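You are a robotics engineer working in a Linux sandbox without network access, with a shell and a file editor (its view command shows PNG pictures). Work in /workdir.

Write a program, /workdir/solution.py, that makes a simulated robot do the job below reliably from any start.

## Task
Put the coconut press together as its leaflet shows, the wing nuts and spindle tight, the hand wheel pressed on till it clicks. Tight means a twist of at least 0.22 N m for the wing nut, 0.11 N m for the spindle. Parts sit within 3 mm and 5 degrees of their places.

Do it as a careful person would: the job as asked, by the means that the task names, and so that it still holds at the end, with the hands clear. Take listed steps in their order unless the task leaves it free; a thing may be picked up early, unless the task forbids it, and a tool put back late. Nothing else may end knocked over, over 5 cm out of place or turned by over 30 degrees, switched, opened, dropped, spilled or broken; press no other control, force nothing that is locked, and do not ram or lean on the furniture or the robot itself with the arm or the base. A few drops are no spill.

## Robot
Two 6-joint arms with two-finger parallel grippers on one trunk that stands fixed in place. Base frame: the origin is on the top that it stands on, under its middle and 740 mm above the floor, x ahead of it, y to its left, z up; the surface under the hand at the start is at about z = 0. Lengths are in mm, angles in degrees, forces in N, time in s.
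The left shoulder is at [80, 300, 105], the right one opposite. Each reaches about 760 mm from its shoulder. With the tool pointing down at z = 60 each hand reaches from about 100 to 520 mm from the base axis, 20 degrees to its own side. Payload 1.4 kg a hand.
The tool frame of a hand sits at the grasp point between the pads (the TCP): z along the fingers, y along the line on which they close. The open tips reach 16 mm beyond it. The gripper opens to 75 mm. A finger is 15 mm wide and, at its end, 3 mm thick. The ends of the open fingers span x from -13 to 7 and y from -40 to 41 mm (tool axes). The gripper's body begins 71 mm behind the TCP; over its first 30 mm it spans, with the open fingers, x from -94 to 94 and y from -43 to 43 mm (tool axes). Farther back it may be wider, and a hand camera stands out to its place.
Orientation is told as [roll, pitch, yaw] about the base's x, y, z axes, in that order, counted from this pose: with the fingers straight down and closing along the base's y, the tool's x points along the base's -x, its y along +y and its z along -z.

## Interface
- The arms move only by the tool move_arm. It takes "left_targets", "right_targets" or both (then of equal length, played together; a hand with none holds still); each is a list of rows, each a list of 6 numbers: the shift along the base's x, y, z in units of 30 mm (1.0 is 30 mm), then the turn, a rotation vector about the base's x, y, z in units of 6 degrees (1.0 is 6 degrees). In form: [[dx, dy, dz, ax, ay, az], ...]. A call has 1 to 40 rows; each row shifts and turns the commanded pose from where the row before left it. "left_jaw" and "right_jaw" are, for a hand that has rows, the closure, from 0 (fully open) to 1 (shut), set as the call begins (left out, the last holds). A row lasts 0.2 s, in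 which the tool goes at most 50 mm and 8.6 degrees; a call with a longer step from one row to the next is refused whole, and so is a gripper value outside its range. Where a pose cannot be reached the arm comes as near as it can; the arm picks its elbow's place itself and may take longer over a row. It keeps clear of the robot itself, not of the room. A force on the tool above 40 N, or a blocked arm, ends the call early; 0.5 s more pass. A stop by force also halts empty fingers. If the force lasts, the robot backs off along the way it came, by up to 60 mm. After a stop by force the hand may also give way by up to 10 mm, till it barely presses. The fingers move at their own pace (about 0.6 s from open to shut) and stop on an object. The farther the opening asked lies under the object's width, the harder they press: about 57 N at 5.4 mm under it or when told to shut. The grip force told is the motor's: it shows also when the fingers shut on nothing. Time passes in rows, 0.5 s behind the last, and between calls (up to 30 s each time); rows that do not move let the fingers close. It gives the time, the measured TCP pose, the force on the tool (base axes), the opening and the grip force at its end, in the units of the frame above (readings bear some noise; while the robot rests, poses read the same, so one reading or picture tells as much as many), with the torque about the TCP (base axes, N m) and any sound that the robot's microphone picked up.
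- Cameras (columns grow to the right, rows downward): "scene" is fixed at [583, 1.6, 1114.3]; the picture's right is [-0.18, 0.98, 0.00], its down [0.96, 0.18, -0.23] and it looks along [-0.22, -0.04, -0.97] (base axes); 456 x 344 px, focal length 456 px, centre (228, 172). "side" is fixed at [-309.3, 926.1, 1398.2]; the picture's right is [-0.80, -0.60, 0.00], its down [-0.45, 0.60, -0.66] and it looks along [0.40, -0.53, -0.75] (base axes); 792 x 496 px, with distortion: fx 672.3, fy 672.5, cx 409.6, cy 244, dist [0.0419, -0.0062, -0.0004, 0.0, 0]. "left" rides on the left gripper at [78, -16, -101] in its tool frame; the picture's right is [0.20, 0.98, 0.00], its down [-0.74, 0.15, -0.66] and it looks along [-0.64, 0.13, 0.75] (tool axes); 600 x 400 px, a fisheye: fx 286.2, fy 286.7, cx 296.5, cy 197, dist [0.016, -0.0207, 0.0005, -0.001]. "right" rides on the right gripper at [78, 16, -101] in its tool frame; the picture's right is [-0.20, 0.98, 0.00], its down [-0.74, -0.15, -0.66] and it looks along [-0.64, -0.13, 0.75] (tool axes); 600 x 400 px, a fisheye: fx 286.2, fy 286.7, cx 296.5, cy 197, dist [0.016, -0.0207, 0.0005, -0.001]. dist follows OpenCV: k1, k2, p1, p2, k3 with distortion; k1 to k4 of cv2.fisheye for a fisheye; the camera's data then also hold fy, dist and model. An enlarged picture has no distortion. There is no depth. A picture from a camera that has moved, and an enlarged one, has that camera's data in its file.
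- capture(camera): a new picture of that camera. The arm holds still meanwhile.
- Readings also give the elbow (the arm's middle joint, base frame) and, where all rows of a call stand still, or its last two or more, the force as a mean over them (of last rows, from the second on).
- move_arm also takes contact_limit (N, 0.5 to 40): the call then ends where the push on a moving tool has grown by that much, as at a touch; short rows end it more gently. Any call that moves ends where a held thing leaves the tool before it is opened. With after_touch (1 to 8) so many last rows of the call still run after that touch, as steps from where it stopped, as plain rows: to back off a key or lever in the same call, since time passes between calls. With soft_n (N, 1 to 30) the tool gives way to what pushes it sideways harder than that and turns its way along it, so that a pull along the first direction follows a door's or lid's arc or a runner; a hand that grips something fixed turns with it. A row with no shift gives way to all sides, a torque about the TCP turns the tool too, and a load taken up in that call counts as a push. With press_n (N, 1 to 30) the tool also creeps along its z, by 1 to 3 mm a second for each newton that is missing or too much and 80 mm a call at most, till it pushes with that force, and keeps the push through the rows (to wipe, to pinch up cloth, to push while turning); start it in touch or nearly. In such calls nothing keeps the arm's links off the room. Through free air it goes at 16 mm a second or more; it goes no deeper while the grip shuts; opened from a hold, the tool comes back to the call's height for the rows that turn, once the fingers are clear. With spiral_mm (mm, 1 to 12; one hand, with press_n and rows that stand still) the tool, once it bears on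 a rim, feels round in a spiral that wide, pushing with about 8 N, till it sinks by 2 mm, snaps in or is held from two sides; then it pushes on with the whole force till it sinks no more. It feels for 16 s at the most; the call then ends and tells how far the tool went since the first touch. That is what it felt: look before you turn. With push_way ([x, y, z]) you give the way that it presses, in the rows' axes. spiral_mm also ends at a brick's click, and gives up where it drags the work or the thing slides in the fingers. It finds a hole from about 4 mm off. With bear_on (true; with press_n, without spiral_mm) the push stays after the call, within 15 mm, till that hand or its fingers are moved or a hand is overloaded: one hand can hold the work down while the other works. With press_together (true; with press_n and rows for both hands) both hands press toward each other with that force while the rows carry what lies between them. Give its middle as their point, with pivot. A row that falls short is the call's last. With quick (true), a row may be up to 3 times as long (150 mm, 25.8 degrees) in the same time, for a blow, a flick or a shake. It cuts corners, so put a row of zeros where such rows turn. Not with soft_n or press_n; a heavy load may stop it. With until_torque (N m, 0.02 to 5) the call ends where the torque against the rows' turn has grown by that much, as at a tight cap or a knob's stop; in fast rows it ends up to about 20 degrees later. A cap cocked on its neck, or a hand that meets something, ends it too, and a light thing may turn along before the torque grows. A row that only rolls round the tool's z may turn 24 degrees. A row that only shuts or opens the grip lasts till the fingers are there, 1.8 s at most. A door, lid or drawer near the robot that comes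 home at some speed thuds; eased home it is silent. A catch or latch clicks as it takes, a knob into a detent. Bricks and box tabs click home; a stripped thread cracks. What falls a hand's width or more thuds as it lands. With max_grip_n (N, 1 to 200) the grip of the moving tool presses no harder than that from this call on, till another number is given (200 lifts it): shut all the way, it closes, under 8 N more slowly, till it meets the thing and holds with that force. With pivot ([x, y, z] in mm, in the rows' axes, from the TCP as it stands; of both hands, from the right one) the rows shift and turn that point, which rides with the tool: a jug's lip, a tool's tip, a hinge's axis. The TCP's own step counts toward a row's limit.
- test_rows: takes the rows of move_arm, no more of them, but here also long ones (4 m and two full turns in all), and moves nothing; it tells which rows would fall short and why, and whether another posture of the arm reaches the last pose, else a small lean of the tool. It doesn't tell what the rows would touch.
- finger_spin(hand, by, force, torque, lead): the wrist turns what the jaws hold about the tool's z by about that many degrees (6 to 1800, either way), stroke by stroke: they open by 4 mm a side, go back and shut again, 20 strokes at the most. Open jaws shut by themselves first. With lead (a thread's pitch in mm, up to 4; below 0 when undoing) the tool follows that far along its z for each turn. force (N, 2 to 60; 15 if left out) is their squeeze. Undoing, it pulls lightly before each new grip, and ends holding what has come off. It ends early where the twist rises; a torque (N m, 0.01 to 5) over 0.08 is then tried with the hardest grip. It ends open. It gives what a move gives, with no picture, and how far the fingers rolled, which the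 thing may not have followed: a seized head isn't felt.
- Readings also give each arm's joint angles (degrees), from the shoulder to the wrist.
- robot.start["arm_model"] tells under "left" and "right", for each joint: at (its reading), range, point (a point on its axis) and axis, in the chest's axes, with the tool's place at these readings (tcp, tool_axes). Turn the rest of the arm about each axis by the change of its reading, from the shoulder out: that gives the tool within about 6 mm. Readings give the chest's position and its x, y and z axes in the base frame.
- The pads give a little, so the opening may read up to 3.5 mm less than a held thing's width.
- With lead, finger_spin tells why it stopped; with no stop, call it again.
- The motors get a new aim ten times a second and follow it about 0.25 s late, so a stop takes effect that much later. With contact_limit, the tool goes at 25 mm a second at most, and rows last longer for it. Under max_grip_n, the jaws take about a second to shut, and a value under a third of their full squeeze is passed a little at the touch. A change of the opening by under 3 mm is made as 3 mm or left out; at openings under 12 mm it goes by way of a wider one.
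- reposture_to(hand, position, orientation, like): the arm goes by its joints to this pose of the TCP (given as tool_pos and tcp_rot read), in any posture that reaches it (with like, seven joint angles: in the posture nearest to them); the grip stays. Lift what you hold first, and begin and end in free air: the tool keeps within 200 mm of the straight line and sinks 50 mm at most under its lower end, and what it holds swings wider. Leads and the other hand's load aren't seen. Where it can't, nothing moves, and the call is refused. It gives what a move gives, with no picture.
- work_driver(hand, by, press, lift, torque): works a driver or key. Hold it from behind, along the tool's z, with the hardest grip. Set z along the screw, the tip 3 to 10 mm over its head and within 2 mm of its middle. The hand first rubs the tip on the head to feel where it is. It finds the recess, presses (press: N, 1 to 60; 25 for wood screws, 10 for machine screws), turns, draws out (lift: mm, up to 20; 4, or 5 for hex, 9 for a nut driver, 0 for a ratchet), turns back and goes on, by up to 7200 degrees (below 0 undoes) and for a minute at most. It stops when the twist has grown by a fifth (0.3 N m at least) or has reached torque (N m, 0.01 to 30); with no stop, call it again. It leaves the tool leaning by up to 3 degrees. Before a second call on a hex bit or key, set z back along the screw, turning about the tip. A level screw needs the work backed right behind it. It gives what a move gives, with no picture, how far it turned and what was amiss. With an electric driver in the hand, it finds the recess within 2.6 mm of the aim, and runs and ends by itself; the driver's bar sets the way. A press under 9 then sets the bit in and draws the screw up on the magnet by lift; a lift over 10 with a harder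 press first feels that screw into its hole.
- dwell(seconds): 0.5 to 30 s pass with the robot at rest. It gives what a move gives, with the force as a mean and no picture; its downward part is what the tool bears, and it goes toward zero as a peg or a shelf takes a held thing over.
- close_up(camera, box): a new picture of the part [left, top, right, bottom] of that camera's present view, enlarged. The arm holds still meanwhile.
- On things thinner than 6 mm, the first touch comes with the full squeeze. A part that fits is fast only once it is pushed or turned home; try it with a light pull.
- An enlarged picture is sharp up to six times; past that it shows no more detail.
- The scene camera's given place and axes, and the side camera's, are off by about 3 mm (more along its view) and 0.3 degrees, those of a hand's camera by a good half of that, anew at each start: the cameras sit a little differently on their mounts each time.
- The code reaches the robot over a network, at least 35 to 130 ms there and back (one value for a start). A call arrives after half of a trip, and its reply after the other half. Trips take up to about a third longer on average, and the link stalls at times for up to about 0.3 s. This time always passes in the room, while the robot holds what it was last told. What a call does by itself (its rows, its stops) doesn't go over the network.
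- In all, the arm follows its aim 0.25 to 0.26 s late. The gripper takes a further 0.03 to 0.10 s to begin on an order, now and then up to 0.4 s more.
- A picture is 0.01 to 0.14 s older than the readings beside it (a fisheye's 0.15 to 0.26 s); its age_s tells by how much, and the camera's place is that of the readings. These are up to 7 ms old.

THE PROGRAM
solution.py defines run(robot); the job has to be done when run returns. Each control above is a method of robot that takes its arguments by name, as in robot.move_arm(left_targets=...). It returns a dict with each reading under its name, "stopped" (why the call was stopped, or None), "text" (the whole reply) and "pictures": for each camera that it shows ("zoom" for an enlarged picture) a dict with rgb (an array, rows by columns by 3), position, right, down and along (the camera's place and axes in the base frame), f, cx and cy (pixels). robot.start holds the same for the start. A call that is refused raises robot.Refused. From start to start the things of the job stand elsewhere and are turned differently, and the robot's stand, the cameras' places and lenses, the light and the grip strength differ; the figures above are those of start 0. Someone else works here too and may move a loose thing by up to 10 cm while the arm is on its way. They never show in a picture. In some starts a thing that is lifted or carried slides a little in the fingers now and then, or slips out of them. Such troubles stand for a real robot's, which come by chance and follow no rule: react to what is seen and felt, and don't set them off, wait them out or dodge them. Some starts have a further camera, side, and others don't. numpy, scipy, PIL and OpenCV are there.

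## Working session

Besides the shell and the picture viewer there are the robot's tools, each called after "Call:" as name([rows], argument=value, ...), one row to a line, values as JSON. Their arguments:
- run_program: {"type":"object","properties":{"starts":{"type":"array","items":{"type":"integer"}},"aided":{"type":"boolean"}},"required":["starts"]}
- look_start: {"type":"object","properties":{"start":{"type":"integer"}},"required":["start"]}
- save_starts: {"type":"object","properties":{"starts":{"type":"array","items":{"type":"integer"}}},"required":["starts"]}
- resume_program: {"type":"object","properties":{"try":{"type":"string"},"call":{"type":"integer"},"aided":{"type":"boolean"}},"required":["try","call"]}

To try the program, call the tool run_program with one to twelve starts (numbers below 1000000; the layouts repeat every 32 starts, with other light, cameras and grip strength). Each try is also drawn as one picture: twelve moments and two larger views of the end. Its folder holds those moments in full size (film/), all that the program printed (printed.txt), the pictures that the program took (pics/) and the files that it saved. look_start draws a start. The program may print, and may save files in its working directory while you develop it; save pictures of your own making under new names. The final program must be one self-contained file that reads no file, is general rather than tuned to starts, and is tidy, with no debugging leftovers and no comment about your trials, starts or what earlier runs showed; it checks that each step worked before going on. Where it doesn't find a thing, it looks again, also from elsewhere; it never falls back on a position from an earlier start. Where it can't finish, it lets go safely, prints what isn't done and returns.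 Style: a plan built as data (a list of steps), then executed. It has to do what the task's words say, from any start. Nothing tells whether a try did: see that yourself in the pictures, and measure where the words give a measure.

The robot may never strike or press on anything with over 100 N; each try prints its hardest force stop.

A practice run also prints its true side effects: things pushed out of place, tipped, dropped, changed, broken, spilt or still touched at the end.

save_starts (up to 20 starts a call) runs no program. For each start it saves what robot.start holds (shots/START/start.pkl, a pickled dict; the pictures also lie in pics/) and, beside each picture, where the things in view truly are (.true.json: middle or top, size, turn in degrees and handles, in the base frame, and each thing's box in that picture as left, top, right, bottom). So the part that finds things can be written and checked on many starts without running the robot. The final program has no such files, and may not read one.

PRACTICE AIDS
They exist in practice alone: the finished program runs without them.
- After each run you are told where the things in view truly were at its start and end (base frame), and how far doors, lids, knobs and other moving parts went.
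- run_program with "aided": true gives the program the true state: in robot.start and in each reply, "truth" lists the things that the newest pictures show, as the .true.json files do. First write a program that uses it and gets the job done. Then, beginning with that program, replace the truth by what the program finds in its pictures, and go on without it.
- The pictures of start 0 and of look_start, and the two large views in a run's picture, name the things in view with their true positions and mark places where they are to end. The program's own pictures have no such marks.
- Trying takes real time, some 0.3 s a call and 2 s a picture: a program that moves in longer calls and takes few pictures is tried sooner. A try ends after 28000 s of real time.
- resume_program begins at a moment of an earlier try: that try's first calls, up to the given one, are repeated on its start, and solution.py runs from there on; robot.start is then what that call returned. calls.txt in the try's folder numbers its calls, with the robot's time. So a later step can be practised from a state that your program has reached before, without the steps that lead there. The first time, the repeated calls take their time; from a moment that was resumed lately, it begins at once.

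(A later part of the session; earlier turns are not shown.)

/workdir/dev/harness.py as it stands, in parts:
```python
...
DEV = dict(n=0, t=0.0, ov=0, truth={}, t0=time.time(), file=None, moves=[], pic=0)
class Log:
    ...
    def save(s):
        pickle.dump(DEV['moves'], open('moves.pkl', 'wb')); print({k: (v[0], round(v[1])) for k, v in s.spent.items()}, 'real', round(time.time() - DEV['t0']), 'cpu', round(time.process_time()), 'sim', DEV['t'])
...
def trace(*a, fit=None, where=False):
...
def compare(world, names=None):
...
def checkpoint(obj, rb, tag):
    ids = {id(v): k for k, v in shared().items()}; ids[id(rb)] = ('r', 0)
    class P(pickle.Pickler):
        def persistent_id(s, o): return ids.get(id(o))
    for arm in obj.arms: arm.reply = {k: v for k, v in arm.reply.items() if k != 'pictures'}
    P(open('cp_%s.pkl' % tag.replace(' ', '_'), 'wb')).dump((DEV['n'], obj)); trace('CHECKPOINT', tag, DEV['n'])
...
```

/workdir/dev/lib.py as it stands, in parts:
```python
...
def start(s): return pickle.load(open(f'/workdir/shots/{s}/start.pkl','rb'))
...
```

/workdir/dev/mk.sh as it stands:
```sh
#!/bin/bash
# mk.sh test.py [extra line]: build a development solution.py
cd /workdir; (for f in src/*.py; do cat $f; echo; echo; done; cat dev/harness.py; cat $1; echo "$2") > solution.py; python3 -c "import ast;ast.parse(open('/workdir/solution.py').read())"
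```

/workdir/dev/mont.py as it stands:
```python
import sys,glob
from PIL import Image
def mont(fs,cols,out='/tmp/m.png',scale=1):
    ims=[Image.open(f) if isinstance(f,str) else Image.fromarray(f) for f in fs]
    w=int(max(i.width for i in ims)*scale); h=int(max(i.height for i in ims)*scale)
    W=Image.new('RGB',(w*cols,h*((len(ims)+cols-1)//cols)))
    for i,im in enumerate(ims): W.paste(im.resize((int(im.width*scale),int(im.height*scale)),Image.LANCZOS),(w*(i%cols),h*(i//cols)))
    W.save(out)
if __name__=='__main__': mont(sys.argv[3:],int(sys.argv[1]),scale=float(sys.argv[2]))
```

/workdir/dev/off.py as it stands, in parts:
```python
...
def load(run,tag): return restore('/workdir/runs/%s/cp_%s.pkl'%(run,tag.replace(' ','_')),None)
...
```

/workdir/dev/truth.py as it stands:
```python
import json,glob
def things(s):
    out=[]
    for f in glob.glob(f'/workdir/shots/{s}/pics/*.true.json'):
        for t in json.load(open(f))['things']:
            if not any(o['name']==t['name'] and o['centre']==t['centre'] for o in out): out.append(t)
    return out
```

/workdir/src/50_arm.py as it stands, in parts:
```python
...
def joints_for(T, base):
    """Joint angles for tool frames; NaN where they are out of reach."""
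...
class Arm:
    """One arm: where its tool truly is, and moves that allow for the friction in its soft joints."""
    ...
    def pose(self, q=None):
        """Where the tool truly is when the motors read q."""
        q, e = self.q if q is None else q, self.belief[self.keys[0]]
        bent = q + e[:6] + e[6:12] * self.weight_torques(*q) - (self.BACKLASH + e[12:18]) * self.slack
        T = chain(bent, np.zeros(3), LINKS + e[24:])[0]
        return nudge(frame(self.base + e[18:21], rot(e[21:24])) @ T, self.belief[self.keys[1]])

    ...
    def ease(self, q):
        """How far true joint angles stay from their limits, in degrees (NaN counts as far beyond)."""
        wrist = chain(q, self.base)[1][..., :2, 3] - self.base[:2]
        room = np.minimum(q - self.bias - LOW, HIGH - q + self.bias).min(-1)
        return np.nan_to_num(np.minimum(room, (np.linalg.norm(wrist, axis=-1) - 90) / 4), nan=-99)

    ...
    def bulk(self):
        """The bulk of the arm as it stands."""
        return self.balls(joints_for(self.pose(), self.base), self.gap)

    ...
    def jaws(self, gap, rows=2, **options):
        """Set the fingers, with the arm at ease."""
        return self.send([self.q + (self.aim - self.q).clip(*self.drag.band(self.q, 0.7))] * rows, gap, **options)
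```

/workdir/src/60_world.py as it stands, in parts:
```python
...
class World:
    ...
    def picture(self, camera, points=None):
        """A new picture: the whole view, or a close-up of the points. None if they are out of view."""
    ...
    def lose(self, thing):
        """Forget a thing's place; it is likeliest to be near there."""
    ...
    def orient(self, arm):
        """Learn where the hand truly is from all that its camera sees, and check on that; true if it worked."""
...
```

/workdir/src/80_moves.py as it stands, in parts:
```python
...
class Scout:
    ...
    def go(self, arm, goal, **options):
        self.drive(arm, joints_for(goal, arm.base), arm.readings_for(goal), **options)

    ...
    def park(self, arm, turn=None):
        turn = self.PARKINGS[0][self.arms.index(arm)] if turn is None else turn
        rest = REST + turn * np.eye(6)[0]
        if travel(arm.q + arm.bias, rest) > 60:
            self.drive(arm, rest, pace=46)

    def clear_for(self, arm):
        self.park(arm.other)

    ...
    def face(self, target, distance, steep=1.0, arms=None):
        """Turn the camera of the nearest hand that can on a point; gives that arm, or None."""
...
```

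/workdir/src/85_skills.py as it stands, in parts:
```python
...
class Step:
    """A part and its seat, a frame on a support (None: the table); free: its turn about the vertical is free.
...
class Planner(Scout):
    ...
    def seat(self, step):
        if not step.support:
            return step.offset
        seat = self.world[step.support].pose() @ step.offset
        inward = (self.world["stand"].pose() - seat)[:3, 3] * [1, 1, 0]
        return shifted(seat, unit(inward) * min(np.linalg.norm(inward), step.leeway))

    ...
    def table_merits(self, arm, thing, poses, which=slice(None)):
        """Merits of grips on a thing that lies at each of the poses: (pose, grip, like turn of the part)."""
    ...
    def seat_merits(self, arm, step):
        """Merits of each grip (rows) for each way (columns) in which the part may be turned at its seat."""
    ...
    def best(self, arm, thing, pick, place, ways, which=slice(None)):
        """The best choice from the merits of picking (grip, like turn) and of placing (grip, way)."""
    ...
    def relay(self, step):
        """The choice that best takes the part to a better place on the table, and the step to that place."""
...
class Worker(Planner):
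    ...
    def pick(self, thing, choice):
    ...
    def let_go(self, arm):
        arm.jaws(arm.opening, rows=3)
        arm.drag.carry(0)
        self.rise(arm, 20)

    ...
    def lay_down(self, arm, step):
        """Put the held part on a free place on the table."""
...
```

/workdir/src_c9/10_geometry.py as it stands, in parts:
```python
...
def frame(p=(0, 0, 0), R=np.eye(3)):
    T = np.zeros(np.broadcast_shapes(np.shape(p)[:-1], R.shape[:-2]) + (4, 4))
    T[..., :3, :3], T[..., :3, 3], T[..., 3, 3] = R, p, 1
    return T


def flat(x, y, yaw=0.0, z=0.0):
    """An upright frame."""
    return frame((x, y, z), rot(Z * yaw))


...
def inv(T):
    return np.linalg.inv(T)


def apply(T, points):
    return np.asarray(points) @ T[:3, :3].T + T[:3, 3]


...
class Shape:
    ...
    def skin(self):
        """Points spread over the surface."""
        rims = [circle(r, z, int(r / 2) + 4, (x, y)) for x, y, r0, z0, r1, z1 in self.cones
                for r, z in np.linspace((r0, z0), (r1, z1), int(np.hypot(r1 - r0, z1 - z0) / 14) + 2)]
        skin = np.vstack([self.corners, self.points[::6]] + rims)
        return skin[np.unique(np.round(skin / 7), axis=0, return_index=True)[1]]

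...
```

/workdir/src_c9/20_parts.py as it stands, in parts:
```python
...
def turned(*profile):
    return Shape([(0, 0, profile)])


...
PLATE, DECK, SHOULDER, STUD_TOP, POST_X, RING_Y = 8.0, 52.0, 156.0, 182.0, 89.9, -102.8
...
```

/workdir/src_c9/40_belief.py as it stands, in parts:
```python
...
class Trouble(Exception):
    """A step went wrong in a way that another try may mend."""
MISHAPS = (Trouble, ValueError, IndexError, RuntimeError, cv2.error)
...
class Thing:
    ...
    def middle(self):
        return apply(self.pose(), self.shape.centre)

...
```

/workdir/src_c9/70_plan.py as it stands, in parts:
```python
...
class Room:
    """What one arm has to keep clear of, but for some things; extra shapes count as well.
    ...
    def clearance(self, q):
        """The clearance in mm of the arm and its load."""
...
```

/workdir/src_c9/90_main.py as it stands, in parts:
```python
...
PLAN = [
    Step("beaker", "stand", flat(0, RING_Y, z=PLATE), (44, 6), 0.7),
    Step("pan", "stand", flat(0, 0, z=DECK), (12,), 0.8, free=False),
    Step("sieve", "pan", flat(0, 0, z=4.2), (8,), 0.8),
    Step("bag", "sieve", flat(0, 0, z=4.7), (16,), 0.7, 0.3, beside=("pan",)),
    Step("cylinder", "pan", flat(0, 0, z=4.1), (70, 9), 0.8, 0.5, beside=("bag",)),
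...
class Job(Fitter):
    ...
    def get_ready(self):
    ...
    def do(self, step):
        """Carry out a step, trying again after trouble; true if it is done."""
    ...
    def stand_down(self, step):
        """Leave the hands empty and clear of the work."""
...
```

```bash
cd /workdir && tail -n +71 dev/harness.py; cat dev/lib.py; df -h /workdir /tmp | tail -2; du -sh runs runs/032_start74; ls -la runs/032_start74/cp_bag.pkl; python3 - <<'E'
import pickle
M=pickle.load(open('/workdir/runs/032_start74/moves.pkl','rb'))
for m in M:
    if m[3].get('truth'): print(str(m[3]['truth'])[:900]); break
import json,glob
print(json.load(open(glob.glob('/workdir/shots/0/pics/*scene.true.json')[0])).__repr__()[:700])
E
```

```text
    if not hasattr(W, 'vain'): W.vain = collections.defaultdict(list); W.odd = np.zeros(AREA.shape[:2], bool)
    return obj
import sys,pickle,glob,time; sys.path.insert(0,'/workdir/dev')
for f in sorted(glob.glob('/workdir/src/*.py')): exec(compile(open(f).read(),f,'exec'))
import truth
from mont import mont
np.set_printoptions(precision=2,suppress=True,linewidth=220)
NM={'press stand':'stand','drip pan':'pan','sieve disc':'sieve','pulp bag':'bag','press cylinder':'cylinder','piston':'piston','enamel beaker':'beaker','spindle block':'block','wing nut':'nut','crossbar':'crossbar','hand wheel':'wheel','spindle':'spindle','press leaflet':'leaflet'}
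def truepose(t):
    if t['name']=='press leaflet': return flat(*t['centre'][:2],t['yaw']+90)
    return flat(*t['centre'][:2],t['yaw'])@frame((0,{'press stand':26.3,'drip pan':16}.get(t['name'],0),0))
def trace(*a,**k): pass
class Fake:
    Refused=Exception
    def __init__(s,start): s.start=start
    def capture(s,camera): return {'pictures':{camera:s.start['pictures'][camera]}}
def start(s): return pickle.load(open(f'/workdir/shots/{s}/start.pkl','rb'))
import json
from PIL import Image
def pic(run,n,cam=None):
    f=[f for f in glob.glob(f'/workdir/runs/{run}/pics/%03d_*.png'%n) if cam is None or cam in f][0]
    d=json.load(open(f[:-4]+'.json')); d['rgb']=np.array(Image.open(f).convert('RGB')); return d
def over(fit,scale=2,spacing=5,box=None):
    im=fit.view.rgb.clip(0,255).astype(np.uint8); im=cv2.resize(im,None,fx=scale,fy=scale,interpolation=cv2.INTER_CUBIC)
    for u,v in (fit.view.project(fit.visible(fit.view,fit.pose,spacing)[0])+.5)*scale-.5: cv2.circle(im,(int(u*16),int(v*16)),14,(255,0,0),-1,cv2.LINE_AA,4)
    return im if box is None else im[int(box[1]*scale):int(box[3]*scale),int(box[0]*scale):int(box[2]*scale)]
def mock(s,cls=None):
    w=(cls or Job)(Fake(start(s))); W=w.world; nuts=['first nut','second nut']
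    for t in truth.things(s):
        if t['name'] in NM:
            n=NM[t['name']]; n=nuts.pop(0) if n=='nut' else n
            T=truepose(t); W.stand_up(W[n],W[n].kind.rests[0],T[0,3],T[1,3],yaw_of(T),1)
    if not W["leaflet"].known: W.stand_up(W["leaflet"],frame(),644,W["stand"].pose()[1,3]+20,0,1)
    for a,turn in zip(w.arms,(45,0)): a.q=REST+turn*np.eye(6)[0]; a.calibrated=True
    return w
/dev/vda        252G   23G   60G  28% /
/dev/vda        252G   23G   60G  28% /
21G	runs
-rw-r--r-- 1 agent agent 26071171 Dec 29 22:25 runs/032_start74/cp_bag.pkl
[{'name': 'press stand', 'centre': [333.0, -149.0, 91.0], 'size': [230.0, 217.0, 182.0], 'yaw': -11.0, 'tilt': 0, 'foot_top_z': [0.0, 182.0]}, {'name': 'drip pan', 'centre': [319.0, 65.0, 10.0], 'size': [132.0, 164.0, 20.0], 'yaw': -90.0, 'tilt': 0, 'foot_top_z': [0.0, 20.0]}, {'name': 'sieve disc', 'centre': [152.0, 191.0, 11.0], 'size': [86.0, 86.0, 21.0], 'yaw': -53.0, 'tilt': 0, 'foot_top_z': [0.0, 21.0]}, {'name': 'pulp bag', 'centre': [504.0, 271.0, 33.0], 'size': [82.0, 82.0, 65.0], 'yaw': -173.0, 'tilt': 0, 'foot_top_z': [0.0, 65.0]}, {'name': 'press cylinder', 'centre': [465.0, 123.0, 44.0], 'size': [96.0, 96.0, 88.0], 'yaw': -91.0, 'tilt': 0, 'foot_top_z': [0.0, 88.0]}, {'name': 'piston', 'centre': [263.0, -351.0, 23.0], 'size': [87.0, 87.0, 46.0], 'yaw': -109.0, 'tilt': 0, 'foot_top_z': [0.0, 46.0]}, {'name': 'crossbar', 'centre': [580.0, -455.0, 11.0], 'size': [212.0, 32.0, 2
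{'time_s': 0.0, 'things': [{'name': 'press stand', 'centre': [360.0, -46.0, 91.0], 'size': [230.0, 217.0, 182.0], 'yaw': -88.0, 'tilt': 0, 'foot_top_z': [0.0, 182.0], 'box': [173, 135, 278, 233]}, {'name': 'drip pan', 'centre': [319.0, 173.0, 10.0], 'size': [132.0, 164.0, 20.0], 'yaw': -87.0, 'tilt': 0, 'foot_top_z': [0.0, 20.0], 'box': [289, 150, 345, 216]}, {'name': 'sieve disc', 'centre': [278.0, 321.0, 11.0], 'size': [86.0, 86.0, 21.0], 'yaw': 144.0, 'tilt': 0, 'foot_top_z': [0.0, 21.0], 'box': [361, 161, 391, 195]}, {'name': 'pulp bag', 'centre': [545.0, 313.0, 33.0], 'size': [82.0, 82.0, 65.0], 'yaw': -112.0, 'tilt': 0, 'foot_top_z': [0.0, 65.0], 'box': [345, 268, 385, 304]}, {'name': 
```

```bash
cd /workdir && du -sh runs/030_start44 runs/032_start74 runs/032_start74/pics; find runs/01* runs/02* -name 'cp_*.pkl' -o -name 'ov*.jpg' | grep -v 018_ | xargs rm -f; rm -f runs/030*/ov*.jpg; df -h /workdir | tail -1
cat > dev/t_drop.py <<'E'
CHANCE = 0.6; GATHER = True
class Askew(BaseException): pass
DROP = dict(armed=None, rng=None, count=0)
_send, _bring = Arm.send, Worker.bring
def send(self, aims, gap=None, **options):
    if DROP['armed'] and self.held and len(aims) > 5:
        DROP['armed'] = None; k = min(int(DROP['rng'].integers(4, 10)), len(aims) - 1)
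        _send(self, aims[:k], gap, **options); drop(self, aims[k:k + 1])
    return _send(self, aims, gap, **options)
def drop(arm, aims):
    name, at = arm.held.name, arm.held.middle()
    _send(arm, [*aims, aims[-1]], arm.opening); arm.jaws(0, rows=6); arm.robot.capture(camera='scene')
    t = true_of(name, at); DROP['last'] = t
    trace('DROP', name, at, 'lies', t['centre'], 'tilt', t['tilt'], 'z', t['foot_top_z'])
    raise Trouble('injected drop')
def true_of(name, at):
    return min((t for n, t in DEV['truth'][name.split()[-1]]), key=lambda t: np.linalg.norm(np.array(t['centre'][:2]) - at[:2]))
def bring(self, arm, step, way):
    if step.part in DROP['parts']: DROP['parts'].remove(step.part); DROP['armed'] = True
    return _bring(self, arm, step, way)
Arm.send, Worker.bring = send, bring
def askew(name, t):
    return t['foot_top_z'][0] > 3 or (abs(t['tilt'] - 82) > 5 if name == 'spindle' else t['tilt'] > 3)
def gather(w, thing):
    W, rb, rng = w.world, w.world.robot, DROP['rng']
    for arm in w.arms:
        if arm.held: arm.held = None; w.let_go(arm)
    rb.capture(camera='scene'); t = true_of(thing.name, np.array(DROP['last']['centre'], float)); c = np.array(t['centre'], float)
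    lost = thing.middle(); thing.sure = False; W.lose(thing)
    r = t['size'][0] / 2 if thing.name != 'crossbar' else 60
    W.ghosts[thing] = (turned((0, 0, 0), (r, 0, 0), (r, t['foot_top_z'][1], 0), (0, t['foot_top_z'][1], 0)), flat(*c[:2]))
    views = []
    def keep(camera):
        whole = rb.capture(camera=camera.name)['pictures'][camera.name]; aim = c + rng.normal(size=3) * [10, 10, 0]; s = thing.shape.radius + 30
        class R:
            def close_up(s, **k): r = rb.close_up(**k); s.p = r['pictures']['zoom']; return r
            def capture(s, **k): s.p = None; return {'pictures': {camera.name: whole}}
        W.robot = R(); W.robot.p = None
        try: W.picture(camera, aim + np.vstack([np.eye(3), -np.eye(3)]) * s); zoom = W.robot.p
        finally: W.robot = rb
        views.append(dict(camera=camera.name, pose=camera.pose(), whole=whole, zoom=zoom, aim=aim, balls=np.vstack([a.bulk() for a in w.arms]),
                          things={n: x.pose() for n, x in W.things.items() if x.known}))
    for arm in w.arms: w.park(arm)
    for camera in W.fixed: keep(camera)
    for distance, steep in ((310, 1.0), (250, 1.0), (250, 0.0)):
        arm = w.face(c, distance, steep)
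        if arm: W.orient(arm); keep(arm.camera)
    DROP['count'] += 1
    pickle.dump(dict(part=thing.name, truth=t, lost=lost, views=views, top=W.top, bare=W.bare, all={k: [e[1] for e in v] for k, v in DEV['truth'].items()}), open('sample_%d.pkl' % DROP['count'], 'wb'))
    trace('SAMPLE', DROP['count'], thing.name, t['centre'], t['tilt'])
def throw(w, step):
    """Drop a part so that it overlaps something."""
    W, rng = w.world, DROP['rng']; thing = W[step.part]
    choice = max((w.best(a, thing, w.table_merits(a, thing, thing.pose()[None])[0], *w.seat_merits(a, step)) for a in w.arms), key=lambda c: c.merit)
    if choice.merit <= 0: choice = w.relay(step)[0]
    if choice.merit <= 0: return
    arm = choice.arm; w.clear_for(arm); w.pick(thing, choice)
    hold = inv(thing.pose()) @ arm.pose(); R = (w.seat(step) @ choice.way)[:3, :3]
    others = [x for x in W.things.values() if x.known and x is not thing and x.name != 'leaflet' and x.parent is None] + [W['stand']] * 6
    room = Room(W, arm, alone=True)
    for _ in range(400):
        o = others[rng.integers(len(others))]; p = apply(o.pose(), o.shape.skin[rng.integers(len(o.shape.skin))])
        p = p + np.r_[rng.normal(size=2) * thing.shape.radius * 0.45, rng.uniform(30, 110)]
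        T = frame(p, R if rng.uniform() < .5 else thing.pose()[:3, :3]) @ hold; q = joints_for(T, arm.base)
        if arm.ease(q) > 6 and room.clearance(q) > 20: break
    else: return w.lay_down(arm, step)
    w.go(arm, T)
    try: drop(arm, [arm.aim])
    except Trouble: pass
    gather(w, thing)
def run(robot):
    rb = Log(robot); rng = DROP['rng'] = np.random.default_rng(int(robot.start['pictures']['scene']['rgb'].sum()))
    DROP['parts'] = [s.part for s in PLAN if rng.uniform() < CHANCE]
    try:
        w = Job(rb); w.get_ready(); checkpoint(w, rb, 'begun'); step = None; left = list(PLAN); _recover = w.recover
        def recover(self, step):
            t = DROP.pop('last', None)
            if GATHER and t and askew(step.part, t) and np.linalg.norm(np.array(t['centre']) - apply(self.seat(step), self.world[step.part].shape.centre)) > 6:
                DROP['last'] = t; raise Askew()
            Worker.recover(self, step)
        Job.recover = recover
        try:
            while left:
                step = left.pop(0); checkpoint(w, rb, step.part); ok = w.do(step); compare(w.world, [step.part, 'stand'])
                if not ok: print('NOT DONE', step.part); break
            checkpoint(w, rb, 'end'); w.stand_down(step)
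            if ok: return
        except Askew:
            print('ASKEW', step.part, DROP['last']); DROP['parts'] = []; gather(w, w.world[step.part])
        DROP['parts'] = []
        for step in (PLAN[::-1] if GATHER else []):
            try:
                if w.world[step.part].known and w.world[step.part].parent is None:
                    if not w.world[step.support].known: step = Step(step.part, 'stand', flat(0, 0, z=DECK + 40), (10,), 1)
                    throw(w, step)
            except MISHAPS as trouble:
                trace('TROUBLE', step.part, trouble, where=True)
                try: w.stand_down(step)
                except MISHAPS: pass
    except Exception: traceback.print_exc()
    finally: rb.save()
E
dev/mk.sh dev/t_drop.py
```

```text
542M	runs/030_start44
517M	runs/032_start74
/dev/vda        252G   21G   61G  26% /
```

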